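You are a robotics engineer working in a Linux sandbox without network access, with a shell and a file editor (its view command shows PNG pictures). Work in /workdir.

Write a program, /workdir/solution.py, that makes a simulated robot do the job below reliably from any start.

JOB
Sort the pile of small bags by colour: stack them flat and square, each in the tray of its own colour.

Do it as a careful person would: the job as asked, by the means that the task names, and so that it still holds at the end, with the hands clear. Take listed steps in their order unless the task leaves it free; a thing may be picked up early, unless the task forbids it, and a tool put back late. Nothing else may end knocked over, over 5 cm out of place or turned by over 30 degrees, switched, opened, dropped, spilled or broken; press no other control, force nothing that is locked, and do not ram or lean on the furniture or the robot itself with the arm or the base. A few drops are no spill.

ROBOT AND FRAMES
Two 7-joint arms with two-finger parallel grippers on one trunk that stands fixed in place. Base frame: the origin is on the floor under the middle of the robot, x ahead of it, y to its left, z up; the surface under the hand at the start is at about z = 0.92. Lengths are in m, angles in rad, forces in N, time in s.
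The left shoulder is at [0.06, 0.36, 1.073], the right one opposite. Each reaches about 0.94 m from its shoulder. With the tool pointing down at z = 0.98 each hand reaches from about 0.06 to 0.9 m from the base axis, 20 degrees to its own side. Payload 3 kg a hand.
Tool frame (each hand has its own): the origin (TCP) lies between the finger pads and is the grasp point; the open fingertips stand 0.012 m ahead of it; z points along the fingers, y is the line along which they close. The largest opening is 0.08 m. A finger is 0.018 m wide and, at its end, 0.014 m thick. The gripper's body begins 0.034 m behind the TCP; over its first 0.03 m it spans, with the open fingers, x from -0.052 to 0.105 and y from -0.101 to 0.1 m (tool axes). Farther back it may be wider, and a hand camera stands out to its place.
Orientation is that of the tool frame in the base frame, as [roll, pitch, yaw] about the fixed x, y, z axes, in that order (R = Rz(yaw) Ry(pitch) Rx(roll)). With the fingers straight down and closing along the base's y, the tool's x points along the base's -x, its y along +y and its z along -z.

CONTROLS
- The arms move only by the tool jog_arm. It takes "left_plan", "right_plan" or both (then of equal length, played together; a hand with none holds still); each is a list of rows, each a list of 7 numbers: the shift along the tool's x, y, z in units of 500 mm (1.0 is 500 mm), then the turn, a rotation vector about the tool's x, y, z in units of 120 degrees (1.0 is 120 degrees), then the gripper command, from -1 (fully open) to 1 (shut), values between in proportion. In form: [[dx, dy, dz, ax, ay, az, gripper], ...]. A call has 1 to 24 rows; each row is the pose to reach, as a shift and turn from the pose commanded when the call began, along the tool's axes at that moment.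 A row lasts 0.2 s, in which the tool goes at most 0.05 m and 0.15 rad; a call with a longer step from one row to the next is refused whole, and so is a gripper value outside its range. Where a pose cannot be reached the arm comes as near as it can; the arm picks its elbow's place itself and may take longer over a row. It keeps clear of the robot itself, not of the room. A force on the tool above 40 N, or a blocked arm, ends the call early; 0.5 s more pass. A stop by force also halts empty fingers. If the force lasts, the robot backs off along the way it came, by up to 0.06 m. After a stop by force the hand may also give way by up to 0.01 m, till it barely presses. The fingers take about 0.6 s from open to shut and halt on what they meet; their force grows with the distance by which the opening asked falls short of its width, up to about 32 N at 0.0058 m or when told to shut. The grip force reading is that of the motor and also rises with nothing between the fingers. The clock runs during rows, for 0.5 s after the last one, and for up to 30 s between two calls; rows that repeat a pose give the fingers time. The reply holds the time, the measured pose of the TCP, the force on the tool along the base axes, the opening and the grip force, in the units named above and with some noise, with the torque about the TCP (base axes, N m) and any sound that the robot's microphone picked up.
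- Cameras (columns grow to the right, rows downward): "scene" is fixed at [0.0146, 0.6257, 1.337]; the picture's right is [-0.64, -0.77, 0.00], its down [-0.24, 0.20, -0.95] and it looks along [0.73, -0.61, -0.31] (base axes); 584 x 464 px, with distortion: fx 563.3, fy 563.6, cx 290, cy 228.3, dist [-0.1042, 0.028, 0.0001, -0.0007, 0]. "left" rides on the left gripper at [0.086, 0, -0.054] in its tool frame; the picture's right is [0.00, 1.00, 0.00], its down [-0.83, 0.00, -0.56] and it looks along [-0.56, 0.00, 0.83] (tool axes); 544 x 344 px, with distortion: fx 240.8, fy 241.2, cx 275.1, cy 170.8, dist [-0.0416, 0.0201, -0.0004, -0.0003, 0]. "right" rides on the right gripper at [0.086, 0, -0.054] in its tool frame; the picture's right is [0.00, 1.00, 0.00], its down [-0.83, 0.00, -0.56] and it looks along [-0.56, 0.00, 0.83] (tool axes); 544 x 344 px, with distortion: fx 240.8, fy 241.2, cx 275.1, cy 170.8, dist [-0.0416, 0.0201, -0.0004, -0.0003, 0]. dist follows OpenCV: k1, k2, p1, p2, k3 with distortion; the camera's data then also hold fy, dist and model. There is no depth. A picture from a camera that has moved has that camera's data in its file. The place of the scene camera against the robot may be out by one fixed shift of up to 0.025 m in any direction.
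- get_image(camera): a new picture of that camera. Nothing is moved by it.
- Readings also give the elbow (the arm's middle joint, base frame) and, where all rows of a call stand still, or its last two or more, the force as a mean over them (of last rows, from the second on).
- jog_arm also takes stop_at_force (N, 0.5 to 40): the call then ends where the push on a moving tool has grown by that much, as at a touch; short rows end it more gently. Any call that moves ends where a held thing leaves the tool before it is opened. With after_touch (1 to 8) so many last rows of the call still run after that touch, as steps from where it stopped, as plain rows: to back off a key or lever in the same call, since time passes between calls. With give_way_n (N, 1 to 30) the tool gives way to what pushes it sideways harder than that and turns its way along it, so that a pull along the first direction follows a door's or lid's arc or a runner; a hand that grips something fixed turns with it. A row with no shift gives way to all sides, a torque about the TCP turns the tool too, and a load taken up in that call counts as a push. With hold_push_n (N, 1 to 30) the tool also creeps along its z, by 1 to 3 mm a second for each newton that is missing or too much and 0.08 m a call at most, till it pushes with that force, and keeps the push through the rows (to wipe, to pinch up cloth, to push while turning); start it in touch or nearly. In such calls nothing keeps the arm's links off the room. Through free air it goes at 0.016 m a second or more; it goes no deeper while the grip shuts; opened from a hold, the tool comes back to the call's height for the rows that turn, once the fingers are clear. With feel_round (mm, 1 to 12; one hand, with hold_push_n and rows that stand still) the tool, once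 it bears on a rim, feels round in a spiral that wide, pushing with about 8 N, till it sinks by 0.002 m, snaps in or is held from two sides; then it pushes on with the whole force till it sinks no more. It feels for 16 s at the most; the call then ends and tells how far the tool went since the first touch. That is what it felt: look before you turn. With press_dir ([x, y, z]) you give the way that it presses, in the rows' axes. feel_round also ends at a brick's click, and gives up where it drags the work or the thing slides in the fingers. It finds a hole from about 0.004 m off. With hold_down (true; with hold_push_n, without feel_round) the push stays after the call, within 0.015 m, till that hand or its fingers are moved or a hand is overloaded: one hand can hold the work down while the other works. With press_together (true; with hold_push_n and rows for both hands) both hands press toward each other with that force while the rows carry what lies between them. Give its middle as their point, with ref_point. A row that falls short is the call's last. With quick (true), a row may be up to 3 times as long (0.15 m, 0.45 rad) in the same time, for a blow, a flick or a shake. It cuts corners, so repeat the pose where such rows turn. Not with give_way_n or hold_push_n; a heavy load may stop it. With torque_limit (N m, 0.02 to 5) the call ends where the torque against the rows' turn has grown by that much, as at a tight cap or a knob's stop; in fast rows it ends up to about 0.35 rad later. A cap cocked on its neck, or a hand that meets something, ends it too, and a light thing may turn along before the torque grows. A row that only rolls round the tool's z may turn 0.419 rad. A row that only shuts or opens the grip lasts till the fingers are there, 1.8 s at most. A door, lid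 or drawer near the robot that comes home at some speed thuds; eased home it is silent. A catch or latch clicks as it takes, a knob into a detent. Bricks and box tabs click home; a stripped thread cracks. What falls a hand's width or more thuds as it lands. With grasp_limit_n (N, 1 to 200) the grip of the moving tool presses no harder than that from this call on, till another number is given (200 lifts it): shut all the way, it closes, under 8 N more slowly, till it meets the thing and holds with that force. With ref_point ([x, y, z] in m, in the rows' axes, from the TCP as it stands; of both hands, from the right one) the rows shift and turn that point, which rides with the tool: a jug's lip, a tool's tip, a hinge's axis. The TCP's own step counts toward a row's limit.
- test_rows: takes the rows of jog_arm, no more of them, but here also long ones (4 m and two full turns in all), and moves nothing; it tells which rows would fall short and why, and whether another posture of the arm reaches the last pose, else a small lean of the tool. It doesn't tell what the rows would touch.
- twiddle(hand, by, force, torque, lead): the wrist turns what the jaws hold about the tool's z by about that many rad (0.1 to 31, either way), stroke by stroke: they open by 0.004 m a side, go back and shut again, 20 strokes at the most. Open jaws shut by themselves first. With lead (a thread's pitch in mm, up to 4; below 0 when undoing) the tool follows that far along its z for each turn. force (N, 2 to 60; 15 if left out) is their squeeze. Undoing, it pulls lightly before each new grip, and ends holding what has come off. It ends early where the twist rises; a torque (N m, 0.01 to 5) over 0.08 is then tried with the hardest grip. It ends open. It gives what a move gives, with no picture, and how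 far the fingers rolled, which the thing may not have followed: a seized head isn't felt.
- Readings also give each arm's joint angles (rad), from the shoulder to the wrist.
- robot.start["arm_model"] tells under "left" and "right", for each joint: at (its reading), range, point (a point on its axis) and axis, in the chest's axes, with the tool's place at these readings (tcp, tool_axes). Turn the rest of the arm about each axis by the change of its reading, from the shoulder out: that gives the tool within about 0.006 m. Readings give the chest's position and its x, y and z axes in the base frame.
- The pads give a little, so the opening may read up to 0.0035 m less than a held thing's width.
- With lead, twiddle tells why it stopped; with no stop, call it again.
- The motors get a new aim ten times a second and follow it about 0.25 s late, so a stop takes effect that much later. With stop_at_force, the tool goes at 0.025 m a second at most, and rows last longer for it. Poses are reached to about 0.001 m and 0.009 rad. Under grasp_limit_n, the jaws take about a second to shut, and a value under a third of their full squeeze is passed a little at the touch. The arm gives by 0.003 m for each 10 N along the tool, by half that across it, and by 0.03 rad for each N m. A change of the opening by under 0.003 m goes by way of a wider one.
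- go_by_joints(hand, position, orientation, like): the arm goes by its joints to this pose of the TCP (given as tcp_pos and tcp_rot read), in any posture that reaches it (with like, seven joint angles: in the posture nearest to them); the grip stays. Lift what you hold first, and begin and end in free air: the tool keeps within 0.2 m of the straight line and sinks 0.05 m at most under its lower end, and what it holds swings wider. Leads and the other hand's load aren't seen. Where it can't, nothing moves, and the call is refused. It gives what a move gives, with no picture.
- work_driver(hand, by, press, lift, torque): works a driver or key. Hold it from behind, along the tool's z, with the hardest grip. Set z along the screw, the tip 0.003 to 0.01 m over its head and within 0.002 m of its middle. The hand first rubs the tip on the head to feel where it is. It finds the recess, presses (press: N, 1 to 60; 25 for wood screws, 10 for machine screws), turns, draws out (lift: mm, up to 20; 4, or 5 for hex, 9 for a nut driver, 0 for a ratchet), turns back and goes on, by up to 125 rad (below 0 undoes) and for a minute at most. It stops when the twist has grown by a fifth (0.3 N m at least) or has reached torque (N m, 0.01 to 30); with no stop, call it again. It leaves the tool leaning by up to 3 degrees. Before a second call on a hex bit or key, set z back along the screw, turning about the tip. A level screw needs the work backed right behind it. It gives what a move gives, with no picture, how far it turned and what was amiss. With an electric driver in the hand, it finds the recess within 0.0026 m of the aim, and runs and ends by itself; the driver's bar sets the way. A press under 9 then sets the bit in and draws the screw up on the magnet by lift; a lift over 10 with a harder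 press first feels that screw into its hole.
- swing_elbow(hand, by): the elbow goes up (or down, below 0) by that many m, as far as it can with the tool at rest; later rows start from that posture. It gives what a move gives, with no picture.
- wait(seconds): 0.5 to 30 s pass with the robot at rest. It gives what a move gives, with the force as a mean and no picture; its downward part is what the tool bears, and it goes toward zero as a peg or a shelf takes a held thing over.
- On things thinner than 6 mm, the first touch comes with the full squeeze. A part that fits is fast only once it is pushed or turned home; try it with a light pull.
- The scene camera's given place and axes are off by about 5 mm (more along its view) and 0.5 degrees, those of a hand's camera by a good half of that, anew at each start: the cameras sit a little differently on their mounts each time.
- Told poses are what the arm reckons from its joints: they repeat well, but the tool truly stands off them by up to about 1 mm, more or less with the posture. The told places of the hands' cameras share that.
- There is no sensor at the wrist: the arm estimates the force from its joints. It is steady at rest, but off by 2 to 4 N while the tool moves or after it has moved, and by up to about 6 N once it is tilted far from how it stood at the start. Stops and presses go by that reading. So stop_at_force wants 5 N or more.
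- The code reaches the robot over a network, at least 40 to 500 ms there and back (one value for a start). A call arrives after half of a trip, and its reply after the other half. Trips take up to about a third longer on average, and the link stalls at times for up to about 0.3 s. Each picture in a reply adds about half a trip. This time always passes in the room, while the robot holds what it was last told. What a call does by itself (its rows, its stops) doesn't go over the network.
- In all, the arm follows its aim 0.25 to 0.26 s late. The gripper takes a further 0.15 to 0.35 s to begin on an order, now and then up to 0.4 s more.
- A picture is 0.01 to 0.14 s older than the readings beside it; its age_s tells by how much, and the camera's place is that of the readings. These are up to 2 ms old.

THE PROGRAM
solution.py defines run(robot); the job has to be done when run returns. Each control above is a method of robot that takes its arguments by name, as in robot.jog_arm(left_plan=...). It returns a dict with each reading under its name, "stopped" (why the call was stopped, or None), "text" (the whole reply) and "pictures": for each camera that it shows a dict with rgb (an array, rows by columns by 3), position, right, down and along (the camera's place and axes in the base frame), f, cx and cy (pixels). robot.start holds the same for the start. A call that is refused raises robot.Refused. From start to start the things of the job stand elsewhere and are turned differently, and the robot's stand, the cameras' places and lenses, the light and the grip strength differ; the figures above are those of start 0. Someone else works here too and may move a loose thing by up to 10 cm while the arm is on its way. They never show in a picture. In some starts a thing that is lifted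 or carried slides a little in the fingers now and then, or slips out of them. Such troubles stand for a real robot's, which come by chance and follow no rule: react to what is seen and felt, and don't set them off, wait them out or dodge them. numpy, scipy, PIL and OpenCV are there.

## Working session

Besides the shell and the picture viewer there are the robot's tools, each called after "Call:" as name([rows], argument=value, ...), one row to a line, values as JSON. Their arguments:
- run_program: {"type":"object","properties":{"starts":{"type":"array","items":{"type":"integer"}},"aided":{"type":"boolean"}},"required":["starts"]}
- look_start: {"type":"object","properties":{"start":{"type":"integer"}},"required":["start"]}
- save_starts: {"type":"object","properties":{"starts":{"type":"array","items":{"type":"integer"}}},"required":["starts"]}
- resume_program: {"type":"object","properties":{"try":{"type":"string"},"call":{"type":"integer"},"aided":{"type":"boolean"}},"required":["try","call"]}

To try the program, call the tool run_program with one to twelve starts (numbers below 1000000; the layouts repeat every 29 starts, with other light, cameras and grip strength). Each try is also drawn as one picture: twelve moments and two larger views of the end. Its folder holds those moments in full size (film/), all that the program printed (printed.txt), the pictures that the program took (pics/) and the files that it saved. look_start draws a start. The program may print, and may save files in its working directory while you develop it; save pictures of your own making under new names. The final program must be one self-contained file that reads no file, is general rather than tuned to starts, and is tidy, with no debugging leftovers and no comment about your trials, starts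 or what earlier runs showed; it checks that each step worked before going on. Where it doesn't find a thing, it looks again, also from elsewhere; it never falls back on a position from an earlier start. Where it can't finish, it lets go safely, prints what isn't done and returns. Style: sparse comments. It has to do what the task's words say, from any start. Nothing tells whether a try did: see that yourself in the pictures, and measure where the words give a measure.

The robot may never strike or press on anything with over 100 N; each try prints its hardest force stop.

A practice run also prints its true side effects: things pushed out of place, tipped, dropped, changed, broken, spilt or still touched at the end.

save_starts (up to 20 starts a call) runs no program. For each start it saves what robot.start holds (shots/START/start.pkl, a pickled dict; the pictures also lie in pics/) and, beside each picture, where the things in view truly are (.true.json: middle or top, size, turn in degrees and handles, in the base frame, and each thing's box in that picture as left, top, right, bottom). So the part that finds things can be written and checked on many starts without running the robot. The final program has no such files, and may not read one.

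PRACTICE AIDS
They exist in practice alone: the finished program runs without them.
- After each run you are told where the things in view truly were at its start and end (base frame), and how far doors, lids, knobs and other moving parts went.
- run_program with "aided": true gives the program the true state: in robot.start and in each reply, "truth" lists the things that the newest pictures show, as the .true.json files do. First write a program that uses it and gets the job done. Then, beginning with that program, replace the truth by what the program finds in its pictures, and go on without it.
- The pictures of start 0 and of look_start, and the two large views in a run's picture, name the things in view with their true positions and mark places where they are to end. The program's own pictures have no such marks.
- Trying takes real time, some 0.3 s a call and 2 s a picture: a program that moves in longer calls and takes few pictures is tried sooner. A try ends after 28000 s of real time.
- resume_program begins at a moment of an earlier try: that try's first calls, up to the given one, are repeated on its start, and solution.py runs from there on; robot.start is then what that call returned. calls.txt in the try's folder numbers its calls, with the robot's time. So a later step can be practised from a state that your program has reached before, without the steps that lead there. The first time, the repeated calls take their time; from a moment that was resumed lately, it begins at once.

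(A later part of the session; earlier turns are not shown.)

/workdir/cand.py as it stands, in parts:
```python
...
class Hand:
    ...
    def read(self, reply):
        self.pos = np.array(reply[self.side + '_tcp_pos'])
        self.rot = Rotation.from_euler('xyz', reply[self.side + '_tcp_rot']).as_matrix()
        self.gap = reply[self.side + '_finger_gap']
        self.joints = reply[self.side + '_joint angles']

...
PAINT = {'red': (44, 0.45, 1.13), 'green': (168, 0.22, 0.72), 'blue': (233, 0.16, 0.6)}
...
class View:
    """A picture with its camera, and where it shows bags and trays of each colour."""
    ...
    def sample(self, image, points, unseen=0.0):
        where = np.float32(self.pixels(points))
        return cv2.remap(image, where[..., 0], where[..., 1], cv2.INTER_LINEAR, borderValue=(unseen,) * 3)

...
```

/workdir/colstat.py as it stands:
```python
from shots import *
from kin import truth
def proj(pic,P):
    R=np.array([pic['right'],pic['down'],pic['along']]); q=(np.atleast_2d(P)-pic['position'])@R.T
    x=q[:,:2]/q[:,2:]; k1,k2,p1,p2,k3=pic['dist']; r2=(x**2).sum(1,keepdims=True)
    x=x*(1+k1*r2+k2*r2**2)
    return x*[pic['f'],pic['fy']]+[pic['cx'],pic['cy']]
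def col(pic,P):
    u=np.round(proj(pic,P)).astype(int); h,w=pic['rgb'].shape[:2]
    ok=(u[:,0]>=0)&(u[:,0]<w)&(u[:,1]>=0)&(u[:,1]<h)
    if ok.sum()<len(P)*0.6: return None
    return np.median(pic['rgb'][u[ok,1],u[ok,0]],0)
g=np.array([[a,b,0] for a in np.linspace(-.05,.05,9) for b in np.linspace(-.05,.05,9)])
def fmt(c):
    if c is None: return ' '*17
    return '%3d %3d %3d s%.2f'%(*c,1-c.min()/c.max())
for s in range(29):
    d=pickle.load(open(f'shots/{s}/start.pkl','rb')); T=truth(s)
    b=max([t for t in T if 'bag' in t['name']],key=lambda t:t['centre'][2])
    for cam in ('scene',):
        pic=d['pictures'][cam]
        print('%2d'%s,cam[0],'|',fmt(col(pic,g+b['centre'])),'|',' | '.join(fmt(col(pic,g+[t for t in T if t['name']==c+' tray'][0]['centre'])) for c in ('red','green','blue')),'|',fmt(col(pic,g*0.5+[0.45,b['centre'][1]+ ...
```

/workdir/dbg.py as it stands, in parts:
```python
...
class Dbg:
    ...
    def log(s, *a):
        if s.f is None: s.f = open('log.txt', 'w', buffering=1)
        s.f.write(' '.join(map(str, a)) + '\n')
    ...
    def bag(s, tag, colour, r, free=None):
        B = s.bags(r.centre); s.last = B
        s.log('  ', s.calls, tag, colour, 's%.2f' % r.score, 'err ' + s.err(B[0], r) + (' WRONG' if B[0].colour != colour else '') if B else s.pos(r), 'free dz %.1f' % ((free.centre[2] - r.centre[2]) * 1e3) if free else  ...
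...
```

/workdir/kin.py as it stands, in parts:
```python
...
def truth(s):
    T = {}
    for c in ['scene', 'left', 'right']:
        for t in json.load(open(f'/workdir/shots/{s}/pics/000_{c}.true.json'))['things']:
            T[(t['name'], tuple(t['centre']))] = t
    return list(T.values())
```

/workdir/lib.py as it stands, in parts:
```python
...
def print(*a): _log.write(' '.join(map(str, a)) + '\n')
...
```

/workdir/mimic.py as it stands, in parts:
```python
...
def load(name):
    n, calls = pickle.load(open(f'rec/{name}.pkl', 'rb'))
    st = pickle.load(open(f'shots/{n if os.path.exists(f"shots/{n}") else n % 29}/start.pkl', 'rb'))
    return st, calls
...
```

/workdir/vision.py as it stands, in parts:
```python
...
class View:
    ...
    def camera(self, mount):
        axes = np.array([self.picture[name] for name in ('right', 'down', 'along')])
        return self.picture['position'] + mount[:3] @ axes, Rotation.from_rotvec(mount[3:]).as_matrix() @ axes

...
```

```bash
cd /workdir && cat runs/034_start275/pics/002_left.json; echo; cat runs/034_start275/calls.txt | head -30; cat mont.py; cat colstat2.py
```

```text
{"position": [0.334, 0.2509, 1.3235], "right": [0.0018, 1.0, -0.0001], "down": [0.8272, -0.0015, 0.5619], "along": [0.5619, -0.0011, -0.8272], "f": 240.8, "cx": 275.1, "cy": 170.8, "fy": 241.2, "dist": [-0.0416, 0.0201, -0.0004, -0.0003, 0], "model": "radial", "age_s": 0.101}
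1 2.4 s jog_arm
2 2.5 s get_image
3 2.8 s get_image
4 6.1 s jog_arm
5 6.2 s get_image
6 9.7 s jog_arm
7 9.9 s get_image
8 11.8 s jog_arm
9 11.9 s get_image
10 14.3 s jog_arm
11 14.4 s get_image
12 16.0 s jog_arm
13 16.1 s get_image
14 17.1 s jog_arm
15 17.3 s get_image
16 18.7 s jog_arm
17 18.8 s get_image
18 23.7 s jog_arm
19 23.8 s get_image
20 26.6 s jog_arm
21 26.7 s get_image
22 28.6 s jog_arm
23 28.7 s get_image
24 32.6 s jog_arm
25 32.7 s get_image
26 36.1 s jog_arm
27 39.3 s go_by_joints
28 39.4 s get_image
29 44.2 s jog_arm
30 44.4 s get_image
import sys,glob,os
from PIL import Image, ImageDraw
# usage: mont.py run cols scale pattern...
run=sys.argv[1]; cols=int(sys.argv[2]); sc=float(sys.argv[3])
if run=='last': run=sorted(glob.glob('runs/*'))[-1]
else: run=sorted(glob.glob(f'runs/{run}*'))[-1]
fs=[]
for p in sys.argv[4:]: fs+=sorted(glob.glob(f'{run}/{p}'))
ims=[Image.open(f).convert('RGB') for f in fs]
crop=os.environ.get('CROP')
if crop:
    c=tuple(map(int,crop.split(','))); ims=[i.crop(c) if 'scene' in f or 'film' in f else i for i,f in zip(ims,fs)]
w=int(max(i.width for i in ims)*sc);h=int(max(i.height for i in ims)*sc)
W=Image.new('RGB',(w*cols,h*((len(ims)+cols-1)//cols)))
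for k,(i,f) in enumerate(zip(ims,fs)):
    s=min(w/i.width,h/i.height)
    i=i.resize((int(i.width*s),int(i.height*s)),Image.BICUBIC); ImageDraw.Draw(i).text((4,4),os.path.basename(f),fill='yellow'); W.paste(i,(w*(k%cols),h*(k//cols)))
W.save('v/m.png'); print(len(fs),W.size)
exec(open('colstat.py').read().split('for s in range')[0])
np.set_printoptions(precision=2,suppress=True,linewidth=200)
def lc(c): c=np.log(c+8); return np.array([c[0]-c[1],c[2]-c[1]])
import collections
A=collections.defaultdict(list)
for run in (1,14,25,27):
  for side in ('left','right'):
    out=collections.defaultdict(list)
    for d in load(f'runs/012_start{run}/shot*.pkl',('pile','tray')):
        if d['side']!=side: continue
        B=[t for t in d['truth'] if 'bag' in t['name']]
        if d['tag']=='pile':
            b=max(B,key=lambda t:t['centre'][2]); c=col(d['pic'],g*0.8+b['centre'])
            if c is not None: out[b['name'].split()[1]].append(c)
            o=np.array(b['own_corners']); p=o[:2].mean(0)+(o[1]-o[2])*0.35; p[2]=0.92
            c=col(d['pic'],g*0.4+p)
            if c is not None: out['table'].append(c)
        else:
            B=[b for b in B if b['centre'][0]>0.72 and abs(b['centre'][1]-d['pos'][1])<0.06]
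            if B:
                c=col(d['pic'],g*0.8+B[0]['centre'])
                if c is not None: out[B[0]['name'].split()[1]+'T'].append(c)
    print(run,side,{k:[tuple(map(int,x)) for x in v[:3]] for k,v in out.items()})
for s in range(29):
    d=pickle.load(open(f'shots/{s}/start.pkl','rb')); T=truth(s)
    for cam in ('left','right'):
        pic=d['pictures'][cam]; im=pic['rgb'].reshape(-1,3).astype(float)
        p=np.array(d[cam+'_tcp_pos']); 
        tab=col(pic,g*[0.6,4,0]+[0.64,p[1],0.92])
        sat=1-im.min(1)/np.maximum(im.max(1),1)
        A['greyall'].append(lc(np.median(im[sat<0.4],0)))
        w=A['greyall'][-1]
        for c in ('red','green','blue'):
            x=col(pic,g*0.7+[t for t in T if t['name']==c+' tray'][0]['centre'])
            if x is not None and 1-x.min()/x.max()>0.35 and 1-x.min()/x.max()<0.78: A[c].append(lc(x)); A[c+'_n'].append(lc(x)-w)
        b=max([t for t in T if 'bag' in t['name']],key=lambda t:t['centre'][2]); x=col(pic,g*0.7+b['centre'])
        if x is not None: A['bag'].append(lc(x)); A['bag_n'].append(lc(x)-w)
for k,v in A.items(): v=np.array(v); print(k,len(v),np.median(v,0),v.std(0),v.min(0),v.max(0))
```

```bash
cd /workdir && cat > masks.py <<'EOF'
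import sys, json, glob, importlib, numpy as np, cv2
from PIL import Image
S = importlib.import_module(sys.argv[1])
def pic(f):
    d = json.load(open(f[:-4] + '.json')); d = {k: (np.array(v) if isinstance(v, list) else v) for k, v in d.items()}
    d['rgb'] = np.array(Image.open(f).convert('RGB')); return d
rows = []
for n in sys.argv[3:]:
    f = glob.glob(f'{sys.argv[2]}/pics/{int(n):03d}_*.png')[0]
    v = S.View(pic(f), np.zeros(6))
    m = np.dstack([(v.paint[c] + v.bag[c]) * 127 for c in ('red', 'green', 'blue')]).astype(np.uint8)
    rows.append(np.hstack([v.picture['rgb'], m]))
Image.fromarray(np.vstack(rows)).save('v/m.png')
EOF
python3 masks.py cand runs/034_start275 2 3 15 98
```

```text
(no output)
```

View /workdir/v/m.png

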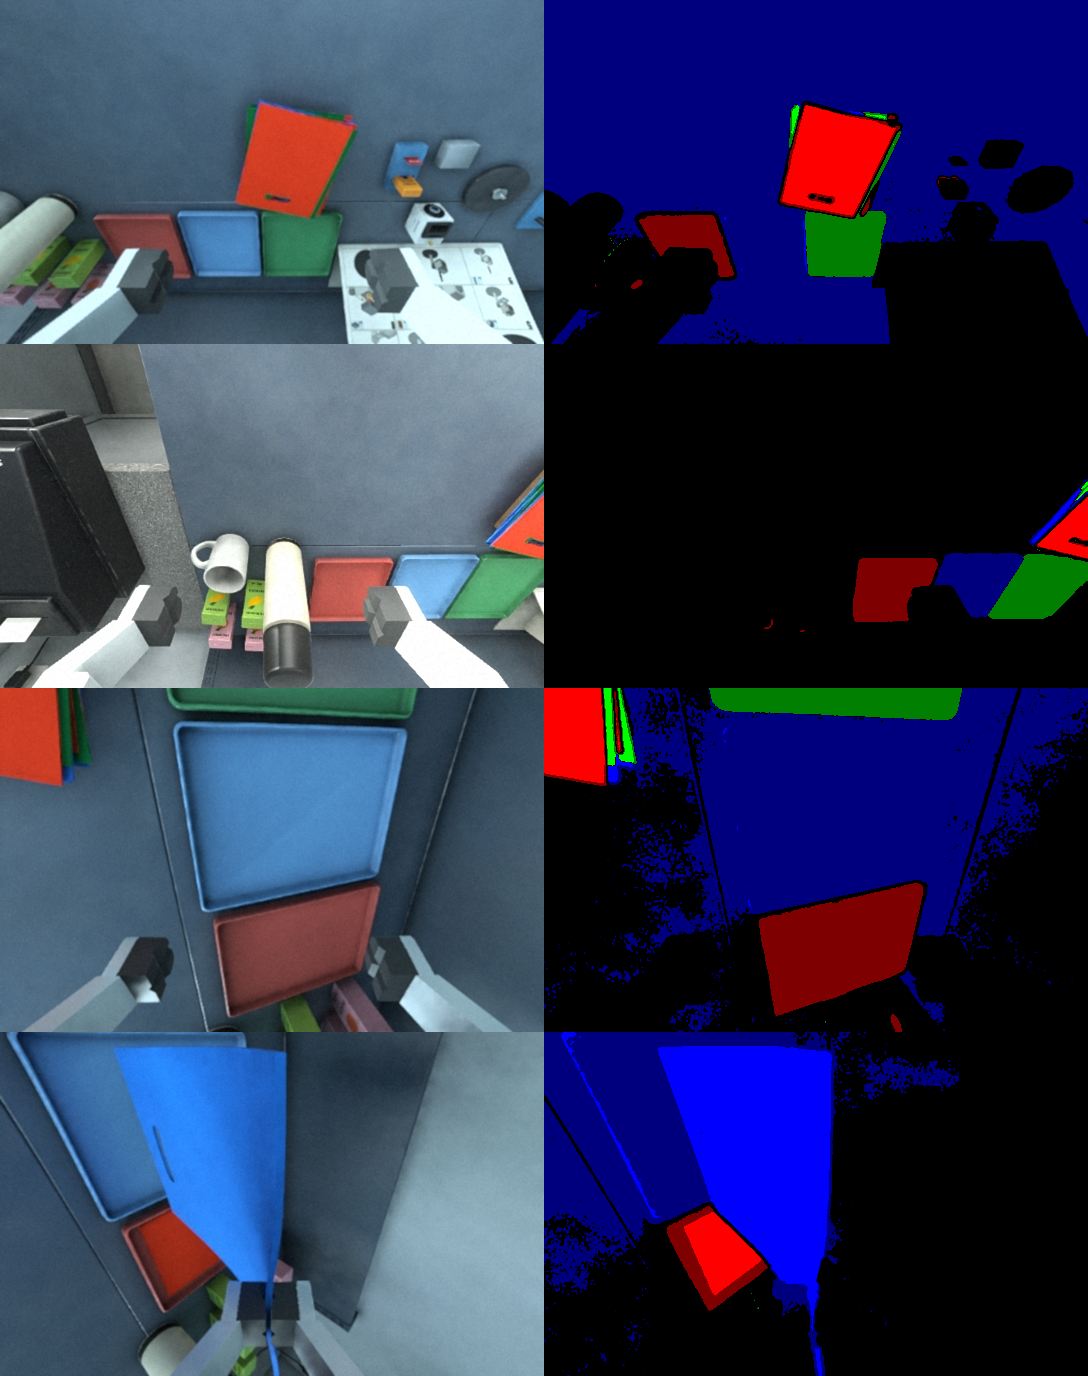

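Call:
save_starts(starts=[1000,1001,1002,1003,1004,1005,1006,1007,1008,1009,1010,1011,1012,1013,1014,1015,1016,1017,1018,275])

```text
shots/1000: start.pkl, pics/000_scene.true.json, pics/000_right.true.json, pics/000_left.true.json
shots/1001: start.pkl, pics/000_scene.true.json, pics/000_right.true.json, pics/000_left.true.json
shots/1002: start.pkl, pics/000_scene.true.json, pics/000_right.true.json, pics/000_left.true.json
shots/1003: start.pkl, pics/000_scene.true.json, pics/000_right.true.json, pics/000_left.true.json
shots/1004: start.pkl, pics/000_scene.true.json, pics/000_right.true.json, pics/000_left.true.json
shots/1005: start.pkl, pics/000_scene.true.json, pics/000_right.true.json, pics/000_left.true.json
shots/1006: start.pkl, pics/000_scene.true.json, pics/000_right.true.json, pics/000_left.true.json
shots/1007: start.pkl, pics/000_scene.true.json, pics/000_right.true.json, pics/000_left.true.json
shots/1008: start.pkl, pics/000_scene.true.json, pics/000_right.true.json, pics/000_left.true.json
shots/1009: start.pkl, pics/000_scene.true.json, pics/000_right.true.json, pics/000_left.true.json
shots/1010: start.pkl, pics/000_scene.true.json, pics/000_right.true.json, pics/000_left.true.json
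shots/1011: start.pkl, pics/000_scene.true.json, pics/000_right.true.json, pics/000_left.true.json
shots/1012: start.pkl, pics/000_scene.true.json, pics/000_right.true.json, pics/000_left.true.json
shots/1013: start.pkl, pics/000_scene.true.json, pics/000_right.true.json, pics/000_left.true.json
shots/1014: start.pkl, pics/000_scene.true.json, pics/000_right.true.json, pics/000_left.true.json
shots/1015: start.pkl, pics/000_scene.true.json, pics/000_right.true.json, pics/000_left.true.json
shots/1016: start.pkl, pics/000_scene.true.json, pics/000_right.true.json, pics/000_left.true.json
shots/1017: start.pkl, pics/000_scene.true.json, pics/000_right.true.json, pics/000_left.true.json
shots/1018: start.pkl, pics/000_scene.true.json, pics/000_right.true.json, pics/000_left.true.json
shots/275: start.pkl, pics/000_scene.true.json, pics/000_right.true.json, pics/000_left.true.json
```

```bash
cd /workdir && cat colstat.py | head -40; cat kin.py | grep -n "def truth" -A8
```

```text
from shots import *
from kin import truth
def proj(pic,P):
    R=np.array([pic['right'],pic['down'],pic['along']]); q=(np.atleast_2d(P)-pic['position'])@R.T
    x=q[:,:2]/q[:,2:]; k1,k2,p1,p2,k3=pic['dist']; r2=(x**2).sum(1,keepdims=True)
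    x=x*(1+k1*r2+k2*r2**2)
    return x*[pic['f'],pic['fy']]+[pic['cx'],pic['cy']]
def col(pic,P):
    u=np.round(proj(pic,P)).astype(int); h,w=pic['rgb'].shape[:2]
    ok=(u[:,0]>=0)&(u[:,0]<w)&(u[:,1]>=0)&(u[:,1]<h)
    if ok.sum()<len(P)*0.6: return None
    return np.median(pic['rgb'][u[ok,1],u[ok,0]],0)
g=np.array([[a,b,0] for a in np.linspace(-.05,.05,9) for b in np.linspace(-.05,.05,9)])
def fmt(c):
    if c is None: return ' '*17
    return '%3d %3d %3d s%.2f'%(*c,1-c.min()/c.max())
for s in range(29):
    d=pickle.load(open(f'shots/{s}/start.pkl','rb')); T=truth(s)
    b=max([t for t in T if 'bag' in t['name']],key=lambda t:t['centre'][2])
    for cam in ('scene',):
        pic=d['pictures'][cam]
        print('%2d'%s,cam[0],'|',fmt(col(pic,g+b['centre'])),'|',' | '.join(fmt(col(pic,g+[t for t in T if t['name']==c+' tray'][0]['centre'])) for c in ('red','green','blue')),'|',fmt(col(pic,g*0.5+[0.45,b['centre'][1]+0.22,0.92])))
35:def truth(s):
36-    T = {}
37-    for c in ['scene', 'left', 'right']:
38-        for t in json.load(open(f'/workdir/shots/{s}/pics/000_{c}.true.json'))['things']:
39-            T[(t['name'], tuple(t['centre']))] = t
40-    return list(T.values())
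```

Call:
save_starts(starts=[1019,1020,1021,1022,1023,1024,1025,1026,1027,1028,1029,1030,1031,1032,1033,1034,1035,1036,1037,1038])

```text
shots/1019: start.pkl, pics/000_scene.true.json, pics/000_right.true.json, pics/000_left.true.json
shots/1020: start.pkl, pics/000_scene.true.json, pics/000_right.true.json, pics/000_left.true.json
shots/1021: start.pkl, pics/000_scene.true.json, pics/000_right.true.json, pics/000_left.true.json
shots/1022: start.pkl, pics/000_scene.true.json, pics/000_right.true.json, pics/000_left.true.json
shots/1023: start.pkl, pics/000_scene.true.json, pics/000_right.true.json, pics/000_left.true.json
shots/1024: start.pkl, pics/000_scene.true.json, pics/000_right.true.json, pics/000_left.true.json
shots/1025: start.pkl, pics/000_scene.true.json, pics/000_right.true.json, pics/000_left.true.json
shots/1026: start.pkl, pics/000_scene.true.json, pics/000_right.true.json, pics/000_left.true.json
shots/1027: start.pkl, pics/000_scene.true.json, pics/000_right.true.json, pics/000_left.true.json
shots/1028: start.pkl, pics/000_scene.true.json, pics/000_right.true.json, pics/000_left.true.json
shots/1029: start.pkl, pics/000_scene.true.json, pics/000_right.true.json, pics/000_left.true.json
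shots/1030: start.pkl, pics/000_scene.true.json, pics/000_right.true.json, pics/000_left.true.json
shots/1031: start.pkl, pics/000_scene.true.json, pics/000_right.true.json, pics/000_left.true.json
shots/1032: start.pkl, pics/000_scene.true.json, pics/000_right.true.json, pics/000_left.true.json
shots/1033: start.pkl, pics/000_scene.true.json, pics/000_right.true.json, pics/000_left.true.json
shots/1034: start.pkl, pics/000_scene.true.json, pics/000_right.true.json, pics/000_left.true.json
shots/1035: start.pkl, pics/000_scene.true.json, pics/000_right.true.json, pics/000_left.true.json
shots/1036: start.pkl, pics/000_scene.true.json, pics/000_right.true.json, pics/000_left.true.json
shots/1037: start.pkl, pics/000_scene.true.json, pics/000_right.true.json, pics/000_left.true.json
shots/1038: start.pkl, pics/000_scene.true.json, pics/000_right.true.json, pics/000_left.true.json
```

Call:
save_starts(starts=[1039,1040,1041,1042,1043,1044,1045,1046,1047,1048,1049,1050,1051,1052,1053,1054,1055,1056,1057,1058])

```text
shots/1039: start.pkl, pics/000_scene.true.json, pics/000_right.true.json, pics/000_left.true.json
shots/1040: start.pkl, pics/000_scene.true.json, pics/000_right.true.json, pics/000_left.true.json
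shots/1041: start.pkl, pics/000_scene.true.json, pics/000_right.true.json, pics/000_left.true.json
shots/1042: start.pkl, pics/000_scene.true.json, pics/000_right.true.json, pics/000_left.true.json
shots/1043: start.pkl, pics/000_scene.true.json, pics/000_right.true.json, pics/000_left.true.json
shots/1044: start.pkl, pics/000_scene.true.json, pics/000_right.true.json, pics/000_left.true.json
shots/1045: start.pkl, pics/000_scene.true.json, pics/000_right.true.json, pics/000_left.true.json
shots/1046: start.pkl, pics/000_scene.true.json, pics/000_right.true.json, pics/000_left.true.json
shots/1047: start.pkl, pics/000_scene.true.json, pics/000_right.true.json, pics/000_left.true.json
shots/1048: start.pkl, pics/000_scene.true.json, pics/000_right.true.json, pics/000_left.true.json
shots/1049: start.pkl, pics/000_scene.true.json, pics/000_right.true.json, pics/000_left.true.json
shots/1050: start.pkl, pics/000_scene.true.json, pics/000_right.true.json, pics/000_left.true.json
shots/1051: start.pkl, pics/000_scene.true.json, pics/000_right.true.json, pics/000_left.true.json
shots/1052: start.pkl, pics/000_scene.true.json, pics/000_right.true.json, pics/000_left.true.json
shots/1053: start.pkl, pics/000_scene.true.json, pics/000_right.true.json, pics/000_left.true.json
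shots/1054: start.pkl, pics/000_scene.true.json, pics/000_right.true.json, pics/000_left.true.json
shots/1055: start.pkl, pics/000_scene.true.json, pics/000_right.true.json, pics/000_left.true.json
shots/1056: start.pkl, pics/000_scene.true.json, pics/000_right.true.json, pics/000_left.true.json
shots/1057: start.pkl, pics/000_scene.true.json, pics/000_right.true.json, pics/000_left.true.json
shots/1058: start.pkl, pics/000_scene.true.json, pics/000_right.true.json, pics/000_left.true.json
```

Call:
save_starts(starts=[1059,1060,1061,1062,1063,1064,1065,1066,1067,1068,1069,1070,1071,1072,1073,1074,1075,1076,1077,1078])

```text
shots/1059: start.pkl, pics/000_scene.true.json, pics/000_right.true.json, pics/000_left.true.json
shots/1060: start.pkl, pics/000_scene.true.json, pics/000_right.true.json, pics/000_left.true.json
shots/1061: start.pkl, pics/000_scene.true.json, pics/000_right.true.json, pics/000_left.true.json
shots/1062: start.pkl, pics/000_scene.true.json, pics/000_right.true.json, pics/000_left.true.json
shots/1063: start.pkl, pics/000_scene.true.json, pics/000_right.true.json, pics/000_left.true.json
shots/1064: start.pkl, pics/000_scene.true.json, pics/000_right.true.json, pics/000_left.true.json
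shots/1065: start.pkl, pics/000_scene.true.json, pics/000_right.true.json, pics/000_left.true.json
shots/1066: start.pkl, pics/000_scene.true.json, pics/000_right.true.json, pics/000_left.true.json
shots/1067: start.pkl, pics/000_scene.true.json, pics/000_right.true.json, pics/000_left.true.json
shots/1068: start.pkl, pics/000_scene.true.json, pics/000_right.true.json, pics/000_left.true.json
shots/1069: start.pkl, pics/000_scene.true.json, pics/000_right.true.json, pics/000_left.true.json
shots/1070: start.pkl, pics/000_scene.true.json, pics/000_right.true.json, pics/000_left.true.json
shots/1071: start.pkl, pics/000_scene.true.json, pics/000_right.true.json, pics/000_left.true.json
shots/1072: start.pkl, pics/000_scene.true.json, pics/000_right.true.json, pics/000_left.true.json
shots/1073: start.pkl, pics/000_scene.true.json, pics/000_right.true.json, pics/000_left.true.json
shots/1074: start.pkl, pics/000_scene.true.json, pics/000_right.true.json, pics/000_left.true.json
shots/1075: start.pkl, pics/000_scene.true.json, pics/000_right.true.json, pics/000_left.true.json
shots/1076: start.pkl, pics/000_scene.true.json, pics/000_right.true.json, pics/000_left.true.json
shots/1077: start.pkl, pics/000_scene.true.json, pics/000_right.true.json, pics/000_left.true.json
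shots/1078: start.pkl, pics/000_scene.true.json, pics/000_right.true.json, pics/000_left.true.json
```

```bash
cd /workdir && cat > tabmont.py <<'EOF'
import glob, numpy as np
from PIL import Image, ImageDraw
ns = sorted(int(d.split('/')[1]) for d in glob.glob('shots/*'))
W = Image.new('RGB', (11 * 136, 11 * 86))
for k, n in enumerate(ns[:121]):
    i = Image.open(f'shots/{n}/pics/000_left.png').convert('RGB').resize((136, 86), Image.LANCZOS); ImageDraw.Draw(i).text((2, 2), str(n), fill='yellow')
    W.paste(i, (136 * (k % 11), 86 * (k // 11)))
W.save('v/m.png'); print(len(ns))
EOF
python3 tabmont.py
```

```text
114
```

View /workdir/v/m.png

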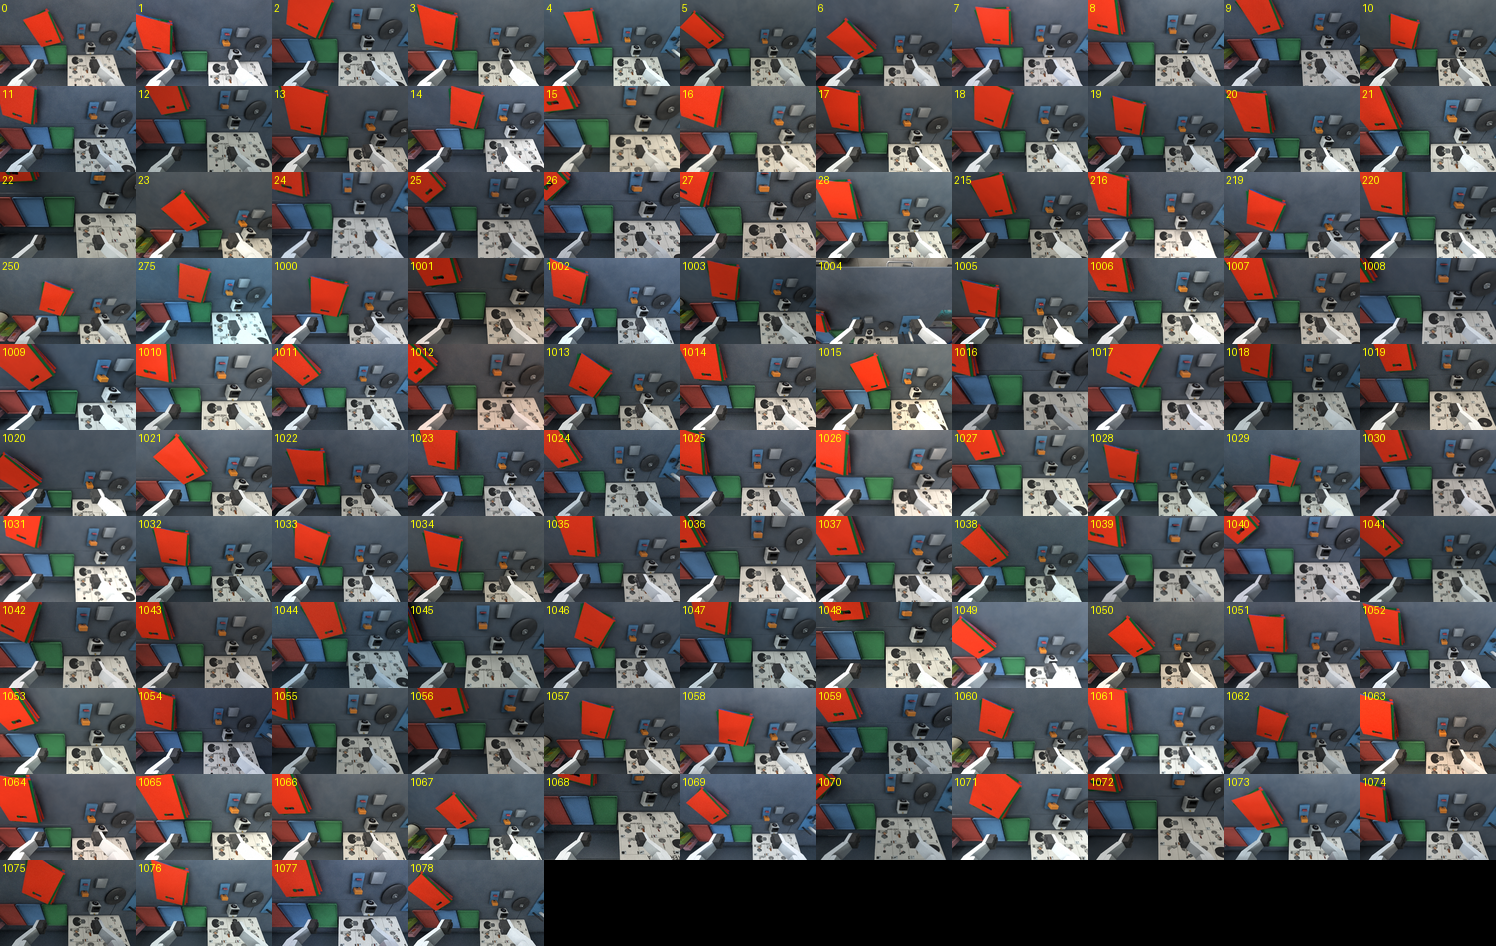

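```bash
cd /workdir && cat > cast.py <<'EOF'
import glob, json, pickle, numpy as np, cv2, cand as S
from kin import truth
np.set_printoptions(precision=2, suppress=True, linewidth=200)
M = np.float32([[0.707, 0.408], [-0.707, 0.408], [0, -0.816]])
rows = []
for n in sorted(int(d.split('/')[1]) for d in glob.glob('shots/*')):
    st = pickle.load(open(f'shots/{n}/start.pkl', 'rb')); T = truth(n)
    for cam in ('left', 'right'):
        p = {k: np.array(v) if isinstance(v, list) else v for k, v in st['pictures'][cam].items()}
        v = S.View(p, np.zeros(6)); o = np.log(v.rgb + 8) @ M
        x, y = np.mgrid[0.3:0.95:0.01, -0.5:0.5:0.01]
        t = v.sample(o, np.dstack([x, y, np.full_like(x, 0.92)]), 9.0).reshape(-1, 2); t = t[t[:, 0] < 3]
        g = np.median(t[np.linalg.norm(t, axis=1) < 0.3], 0)
        m = np.float32([-0.1, -0.12])
        for _ in range(5): m = np.median(t[np.linalg.norm(t - m, axis=1) < 0.2], 0)
        r = dict(n=n, cam=cam, old=g, new=m)
        for c in S.PAINT:
            tr = [q for q in T if q['name'] == c + ' tray']
            if tr:
                a, b = np.mgrid[-0.08:0.08:0.01, -0.06:0.06:0.01]
                s = v.sample(o, np.dstack([a + tr[0]['centre'][0], b + tr[0]['centre'][1], np.full_like(a, 0.924)]), 9.0).reshape(-1, 2) - m
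                h = np.degrees(np.arctan2(s[:, 1], s[:, 0])); ok = (s[:, 0] < 3) & (np.abs((h - S.PAINT[c][0] + 180) % 360 - 180) < 35) & (np.linalg.norm(s, axis=1) > 0.12) & (np.linalg.norm(s, axis=1) < 1.1)
                if ok.mean() > 0.6: q = np.median(s[ok], 0); r[c] = np.array([np.degrees(np.arctan2(q[1], q[0])) % 360, np.linalg.norm(q)])
        rows.append(r)
for k in ('old', 'new', 'red', 'green', 'blue'):
    a = np.array([r[k] for r in rows if k in r]); print(k, len(a), 'med', np.median(a, 0), 'sd', a.std(0).round(3), 'min', a.min(0), 'max', a.max(0))
for r in sorted(rows, key=lambda r: -np.linalg.norm(r['new']))[:10]: print(r['n'], r['cam'], r['old'], r['new'], np.linalg.norm(r['new']).round(2), r.get('red'), r.get('green'), r.get('blue'))
print()
for r in sorted(rows, key=lambda r: -np.linalg.norm(r['new'] - r['old']))[:8]: print(r['n'], r['cam'], r['old'], r['new'])
EOF
time python3 cast.py
```

```text
old 228 med [-0.08 -0.13] sd [0.03 0.04] min [-0.15 -0.22] max [ 0.02 -0.  ]
new 228 med [-0.08 -0.13] sd [0.03 0.04] min [-0.2  -0.26] max [ 0.02 -0.  ]
red 213 med [40.4  0.8] sd [2.75 0.08] min [39.6   0.13] max [67.92  0.83]
green 218 med [154.16   0.41] sd [1.73 0.01] min [149.78   0.38] max [156.9    0.44]
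blue 196 med [232.97   0.31] sd [0.98 0.01] min [230.09   0.29] max [234.52   0.37]
275 left [-0.13 -0.14] [-0.2  -0.26] 0.33 [40.1   0.81] [154.3    0.41] [231.64   0.31]
1044 left [-0.15 -0.22] [-0.15 -0.22] 0.27 [40.94  0.83] [154.66   0.43] [232.94   0.31]
1024 right [-0.15 -0.22] [-0.15 -0.22] 0.27 [40.48  0.81] [153.83   0.41] [233.48   0.31]
1054 right [-0.11 -0.22] [-0.12 -0.23] 0.26 [40.32  0.79] [154.17   0.39] [233.19   0.31]
1002 left [-0.12 -0.22] [-0.12 -0.22] 0.25 [40.45  0.8 ] [154.99   0.42] None
1023 right [-0.12 -0.2 ] [-0.12 -0.21] 0.24 [40.48  0.82] [152.62   0.4 ] [232.11   0.3 ]
1069 left [-0.11 -0.21] [-0.12 -0.21] 0.24 [40.75  0.82] [154.69   0.43] [230.68   0.3 ]
1009 left [-0.13 -0.2 ] [-0.13 -0.2 ] 0.24 [40.35  0.82] [154.88   0.42] [233.23   0.31]
1076 right [-0.13 -0.19] [-0.14 -0.19] 0.24 [40.6   0.81] [153.19   0.4 ] [230.79   0.29]
20 right [-0.14 -0.17] [-0.14 -0.18] 0.23 [40.27  0.8 ] [153.62   0.4 ] [233.63   0.31]

275 left [-0.13 -0.14] [-0.2  -0.26]
1038 right [-0.04 -0.04] [-0.06 -0.07]
215 right [-0.05 -0.08] [-0.06 -0.1 ]
11 right [-0.04 -0.1 ] [-0.05 -0.11]
1068 right [-0.1  -0.15] [-0.11 -0.17]
275 right [-0.08 -0.1 ] [-0.09 -0.12]
13 right [-0.04 -0.09] [-0.05 -0.11]
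1011 right [-0.07 -0.15] [-0.08 -0.17]
real	0m6.987s
user	0m6.297s
sys	0m0.295s
```

```bash
cd /workdir && cp vision.py vision_v28.py && cp main.py main_v28.py && cp motion.py motion_v28.py && cat > cast2.py <<'EOF'
import glob, json, numpy as np, cv2, cand as S
from PIL import Image
np.set_printoptions(precision=3, suppress=True, linewidth=200)
M = np.float32([[0.707, 0.408], [-0.707, 0.408], [0, -0.816]])
def pic(f):
    d = json.load(open(f[:-4] + '.json')); d = {k: (np.array(v) if isinstance(v, list) else v) for k, v in d.items()}
    d['rgb'] = np.array(Image.open(f).convert('RGB')); return d
def est(t, radii):
    g = np.zeros(2)
    for r in radii:
        near = t[np.linalg.norm(t - g, axis=1) < r]
        g = np.median(near, 0) if len(near) > 20 else g
    return g
V = {'old': (0.3,), 'a': (0.45, 0.2), 'b': (0.45, 0.2, 0.15), 'c': (0.45, 0.15, 0.1), 'd': (0.4, 0.2, 0.2)}
for run in sorted(glob.glob('runs/034*') + glob.glob('runs/028*') + glob.glob('runs/027*')):
    for cam in ('left', 'right'):
        E = {k: [] for k in V}; E.update({k + '+': [] for k in V}); E.update({k + '-': [] for k in V})
        for f in sorted(glob.glob(f'{run}/pics/*_{cam}.png')):
            p = pic(f); v = S.View.__new__(S.View); v.picture = p; v.origin, v.axes = v.camera(np.zeros(6))
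            o = np.log(cv2.GaussianBlur(p['rgb'].astype(np.float32), (0, 0), 0.7) + 8) @ M
            x, y = np.mgrid[0.3:0.95:0.01, -0.5:0.5:0.01]
            t = v.sample(o, np.dstack([x, y, np.full_like(x, 0.92)]), 9.0).reshape(-1, 2)
            for k, r in V.items():
                E[k].append(est(t, r))
                for s, c in (('+', np.array([-0.1, -0.12])), ('-', np.array([0.12, 0.14]))): E[k + s].append(est(t + c, r) - c)
        ref = np.median(E['c'], 0)
        print(run[5:], cam[0], ref, ' '.join('%s %.2f/%.2f/%.2f' % (k, *[np.linalg.norm(np.array(E[k + s]) - ref, axis=1).max() for s in ('', '+', '-')]) for k in V))
EOF
time python3 cast2.py
```

```text
027_start222 l [-0.036 -0.085] old 0.07/0.07/0.07 a 0.07/0.07/0.07 b 0.07/0.07/0.07 c 0.32/0.07/0.20 d 0.07/0.07/0.07
027_start222 r [-0.079 -0.131] old 0.09/0.17/0.09 a 0.09/0.09/0.09 b 0.09/0.09/0.09 c 0.11/0.11/0.11 d 0.09/0.09/0.09
027_start223 l [-0.06  -0.143] old 0.09/0.18/0.09 a 0.09/0.09/0.09 b 0.09/0.09/0.09 c 0.10/0.10/0.20 d 0.09/0.09/0.09
027_start223 r [-0.064 -0.135] old 0.11/0.18/0.05 a 0.07/0.07/0.07 b 0.06/0.07/0.06 c 0.03/0.04/0.03 d 0.07/0.07/0.06
027_start224 l [-0.081 -0.124] old 0.07/0.16/0.07 a 0.07/0.07/0.07 b 0.07/0.07/0.07 c 0.08/0.08/0.08 d 0.07/0.07/0.07
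027_start224 r [-0.042 -0.069] old 0.09/0.11/0.07 a 0.08/0.08/0.08 b 0.08/0.08/0.08 c 0.09/0.09/0.09 d 0.08/0.08/0.08
027_start227 l [-0.101 -0.184] old 0.11/0.24/0.10 a 0.10/0.10/0.10 b 0.10/0.10/0.10 c 0.11/0.11/0.11 d 0.10/0.10/0.10
027_start227 r [-0.081 -0.148] old 0.12/0.23/0.09 a 0.11/0.11/0.11 b 0.12/0.12/0.11 c 0.12/0.12/0.11 d 0.11/0.11/0.11
027_start229 l [-0.043 -0.101] old 0.10/0.10/0.09 a 0.10/0.10/0.10 b 0.10/0.10/0.10 c 0.10/0.10/0.10 d 0.10/0.10/0.10
027_start229 r [-0.09  -0.145] old 0.11/0.19/0.09 a 0.10/0.11/0.10 b 0.10/0.10/0.10 c 0.12/0.13/0.12 d 0.10/0.10/0.10
027_start231 l [-0.092 -0.153] old 0.09/0.23/0.09 a 0.09/0.09/0.09 b 0.09/0.09/0.09 c 0.09/0.09/0.09 d 0.09/0.09/0.09
027_start231 r [-0.106 -0.159] old 0.14/0.21/0.10 a 0.13/0.14/0.12 b 0.14/0.15/0.14 c 0.15/0.15/0.15 d 0.14/0.14/0.13
028_start237 l [-0.115 -0.175] old 0.08/0.23/0.08 a 0.08/0.08/0.08 b 0.08/0.08/0.08 c 0.08/0.08/0.24 d 0.08/0.08/0.08
028_start237 r [-0.079 -0.118] old 0.09/0.16/0.06 a 0.07/0.07/0.07 b 0.07/0.07/0.07 c 0.08/0.09/0.18 d 0.07/0.07/0.07
028_start239 l [-0.012 -0.029] old 0.06/0.06/0.11 a 0.07/0.07/0.07 b 0.07/0.07/0.07 c 0.34/0.07/0.34 d 0.07/0.07/0.07
028_start239 r [-0.029 -0.066] old 0.03/0.04/0.02 a 0.02/0.03/0.02 b 0.02/0.02/0.02 c 0.02/0.02/0.02 d 0.02/0.03/0.02
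028_start242 l [-0.091 -0.158] old 0.03/0.16/0.03 a 0.03/0.03/0.03 b 0.03/0.03/0.03 c 0.04/0.04/0.04 d 0.03/0.03/0.03
028_start242 r [-0.103 -0.171] old 0.13/0.18/0.11 a 0.12/0.12/0.12 b 0.13/0.13/0.13 c 0.15/0.15/0.23 d 0.12/0.12/0.12
028_start246 l [-0.095 -0.14 ] old 0.07/0.22/0.07 a 0.07/0.07/0.07 b 0.07/0.07/0.07 c 0.08/0.08/0.25 d 0.07/0.07/0.07
028_start246 r [-0.084 -0.144] old 0.07/0.19/0.02 a 0.04/0.05/0.02 b 0.03/0.04/0.03 c 0.03/0.03/0.03 d 0.03/0.04/0.02
028_start250 l [-0.058 -0.082] old 0.06/0.07/0.05 a 0.06/0.06/0.06 b 0.05/0.05/0.05 c 0.06/0.06/0.06 d 0.06/0.06/0.06
028_start250 r [-0.074 -0.109] old 0.05/0.14/0.03 a 0.04/0.04/0.04 b 0.04/0.04/0.04 c 0.03/0.03/0.17 d 0.04/0.04/0.04
028_start255 l [-0.017 -0.054] old 0.08/0.09/0.08 a 0.08/0.08/0.08 b 0.08/0.08/0.08 c 0.25/0.09/0.25 d 0.08/0.08/0.08
028_start255 r [-0.029 -0.075] old 0.06/0.10/0.02 a 0.04/0.05/0.04 b 0.02/0.02/0.02 c 0.02/0.02/0.14 d 0.04/0.05/0.04
034_start250 l [-0.058 -0.081] old 0.06/0.07/0.05 a 0.06/0.06/0.06 b 0.06/0.06/0.06 c 0.06/0.06/0.20 d 0.06/0.06/0.06
034_start250 r [-0.073 -0.105] old 0.05/0.14/0.04 a 0.04/0.04/0.04 b 0.04/0.04/0.04 c 0.04/0.04/0.04 d 0.04/0.04/0.04
034_start267 l [-0.068 -0.114] old 0.07/0.13/0.07 a 0.07/0.07/0.07 b 0.07/0.07/0.07 c 0.08/0.08/0.20 d 0.07/0.07/0.07
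034_start267 r [-0.068 -0.125] old 0.13/0.15/0.11 a 0.12/0.13/0.12 b 0.13/0.13/0.13 c 0.14/0.14/0.26 d 0.12/0.13/0.12
034_start273 l [-0.062 -0.113] old 0.08/0.10/0.08 a 0.08/0.08/0.08 b 0.08/0.08/0.08 c 0.08/0.08/0.08 d 0.08/0.08/0.08
034_start273 r [-0.065 -0.13 ] old 0.11/0.18/0.09 a 0.10/0.10/0.10 b 0.10/0.11/0.10 c 0.12/0.13/0.12 d 0.10/0.10/0.10
034_start275 l [-0.189 -0.246] old 0.19/0.67/0.09 a 0.09/0.79/0.09 b 0.09/0.79/0.09 c 0.10/0.79/0.10 d 0.09/0.79/0.09
034_start275 r [-0.097 -0.131] old 0.07/0.18/0.03 a 0.06/0.06/0.06 b 0.06/0.06/0.06 c 0.02/0.02/0.02 d 0.06/0.06/0.06
real	0m25.112s
user	0m20.436s
sys	0m1.309s
```

```bash
cd /workdir && cat > cast3.py <<'EOF'
exec(open('cast2.py').read().split('V = {')[0])
out = []
for run, cam in (('runs/027_start231', 'right'), ('runs/034_start267', 'right'), ('runs/034_start275', 'left'), ('runs/027_start227', 'left')):
    L = []
    for f in sorted(glob.glob(f'{run}/pics/*_{cam}.png')):
        p = pic(f); v = S.View.__new__(S.View); v.picture = p; v.origin, v.axes = v.camera(np.zeros(6))
        o = np.log(cv2.GaussianBlur(p['rgb'].astype(np.float32), (0, 0), 0.7) + 8) @ M
        x, y = np.mgrid[0.3:0.95:0.01, -0.5:0.5:0.01]
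        t = v.sample(o, np.dstack([x, y, np.full_like(x, 0.92)]), 9.0).reshape(-1, 2)
        L.append((f, est(t, (0.45, 0.2)), o, p))
    ref = L[1][1]
    print(run, ref, np.array([np.linalg.norm(l[1] - ref) for l in L]).round(2).tolist())
    f, g, o, p = max(L, key=lambda l: np.linalg.norm(l[1] - ref)); print(f, g)
    def show(g):
        d = o - g; ch = np.linalg.norm(d, axis=2); h = np.degrees(np.arctan2(d[..., 1], d[..., 0]))
        blue = np.abs((h - 233 + 180) % 360 - 180) < 30
        return cv2.applyColorMap(np.uint8(np.clip(ch * blue / 0.4, 0, 1) * 255), cv2.COLORMAP_JET)[..., ::-1]
    out.append(np.hstack([p['rgb'], show(g), show(ref)]))
Image.fromarray(np.vstack(out)).resize((1224, 1032)).save('v/m.png')
EOF
python3 cast3.py
```

```text
runs/027_start231 [-0.112 -0.169] [0.0, 0.0, 0.009999999776482582, 0.019999999552965164, 0.009999999776482582, 0.019999999552965164, 0.019999999552965164, 0.019999999552965164, 0.019999999552965164, 0.10999999940395355, 0.019999999552965164, 0.019999999552965164, 0.019999999552965164, 0.019999999552965164, 0.019999999552965164, 0.11999999731779099, 0.019999999552965164, 0.019999999552965164, 0.019999999552965164, 0.019999999552965164, 0.019999999552965164, 0.11999999731779099, 0.019999999552965164, 0.019999999552965164, 0.019999999552965164, 0.019999999552965164, 0.14000000059604645, 0.019999999552965164, 0.019999999552965164, 0.0]
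runs/027_start231/pics/206_right.png [-0.022 -0.06 ]
runs/034_start267 [-0.07  -0.128] [0.0, 0.0, 0.019999999552965164, 0.0, 0.0, 0.009999999776482582, 0.0, 0.009999999776482582, 0.009999999776482582, 0.009999999776482582, 0.11999999731779099, 0.009999999776482582, 0.009999999776482582, 0.009999999776482582, 0.009999999776482582, 0.009999999776482582, 0.019999999552965164, 0.009999999776482582, 0.009999999776482582, 0.009999999776482582, 0.009999999776482582, 0.11999999731779099, 0.009999999776482582, 0.009999999776482582, 0.009999999776482582, 0.009999999776482582, 0.009999999776482582, 0.11999999731779099, 0.009999999776482582, 0.0, 0.0, 0.0, 0.019999999552965164, 0.009999999776482582, 0.009999999776482582, 0.0, 0.0, 0.019999999552965164, 0.019999999552965164, 0.009999999776482582, 0.009999999776482582, 0.009999999776482582, 0.12999999523162842, 0.009999999776482582, 0.009999999776482582, 0.0, 0.009999999776482582, 0.019999999552965164, 0.009999999776482582, 0.0]
runs/034_start267/pics/208_right.png [-0.006 -0.018]
runs/034_start275 [-0.202 -0.265] [0.0, 0.0, 0.009999999776482582, 0.03999999910593033, 0.05000000074505806, 0.019999999552965164, 0.009999999776482582, 0.009999999776482582, 0.03999999910593033, 0.03999999910593033, 0.03999999910593033, 0.03999999910593033, 0.029999999329447746, 0.029999999329447746, 0.03999999910593033, 0.10999999940395355, 0.029999999329447746, 0.029999999329447746, 0.029999999329447746, 0.029999999329447746, 0.019999999552965164, 0.029999999329447746, 0.029999999329447746, 0.029999999329447746, 0.029999999329447746, 0.029999999329447746, 0.03999999910593033, 0.029999999329447746, 0.029999999329447746, 0.0, 0.0, 0.009999999776482582, 0.029999999329447746, 0.029999999329447746, 0.03999999910593033, 0.029999999329447746, 0.009999999776482582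, 0.0, 0.0, 0.0, 0.03999999910593033, 0.029999999329447746, 0.029999999329447746, 0.029999999329447746, 0.0, 0.0, 0.009999999776482582, 0.0, 0.029999999329447746, 0.029999999329447746, 0.03999999910593033, 0.029999999329447746, 0.0, 0.009999999776482582, 0.0, 0.009999999776482582]
runs/034_start275/pics/077_left.png [-0.172 -0.155]
runs/027_start227 [-0.102 -0.183] [0.0, 0.0, 0.009999999776482582, 0.009999999776482582, 0.009999999776482582, 0.009999999776482582, 0.009999999776482582, 0.009999999776482582, 0.009999999776482582, 0.009999999776482582, 0.10000000149011612, 0.009999999776482582, 0.009999999776482582, 0.009999999776482582, 0.009999999776482582, 0.009999999776482582, 0.009999999776482582, 0.009999999776482582, 0.009999999776482582, 0.009999999776482582, 0.10000000149011612, 0.009999999776482582, 0.009999999776482582, 0.009999999776482582, 0.009999999776482582, 0.019999999552965164, 0.009999999776482582, 0.009999999776482582, 0.009999999776482582, 0.009999999776482582, 0.009999999776482582, 0.009999999776482582, 0.009999999776482582, 0.10000000149011612, 0.0, 0.019999999552965164, 0.009999999776482582, 0.009999999776482582, 0.009999999776482582, 0.009999999776482582, 0.009999999776482582, 0.0]
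runs/027_start227/pics/113_left.png [-0.091 -0.08 ]
```

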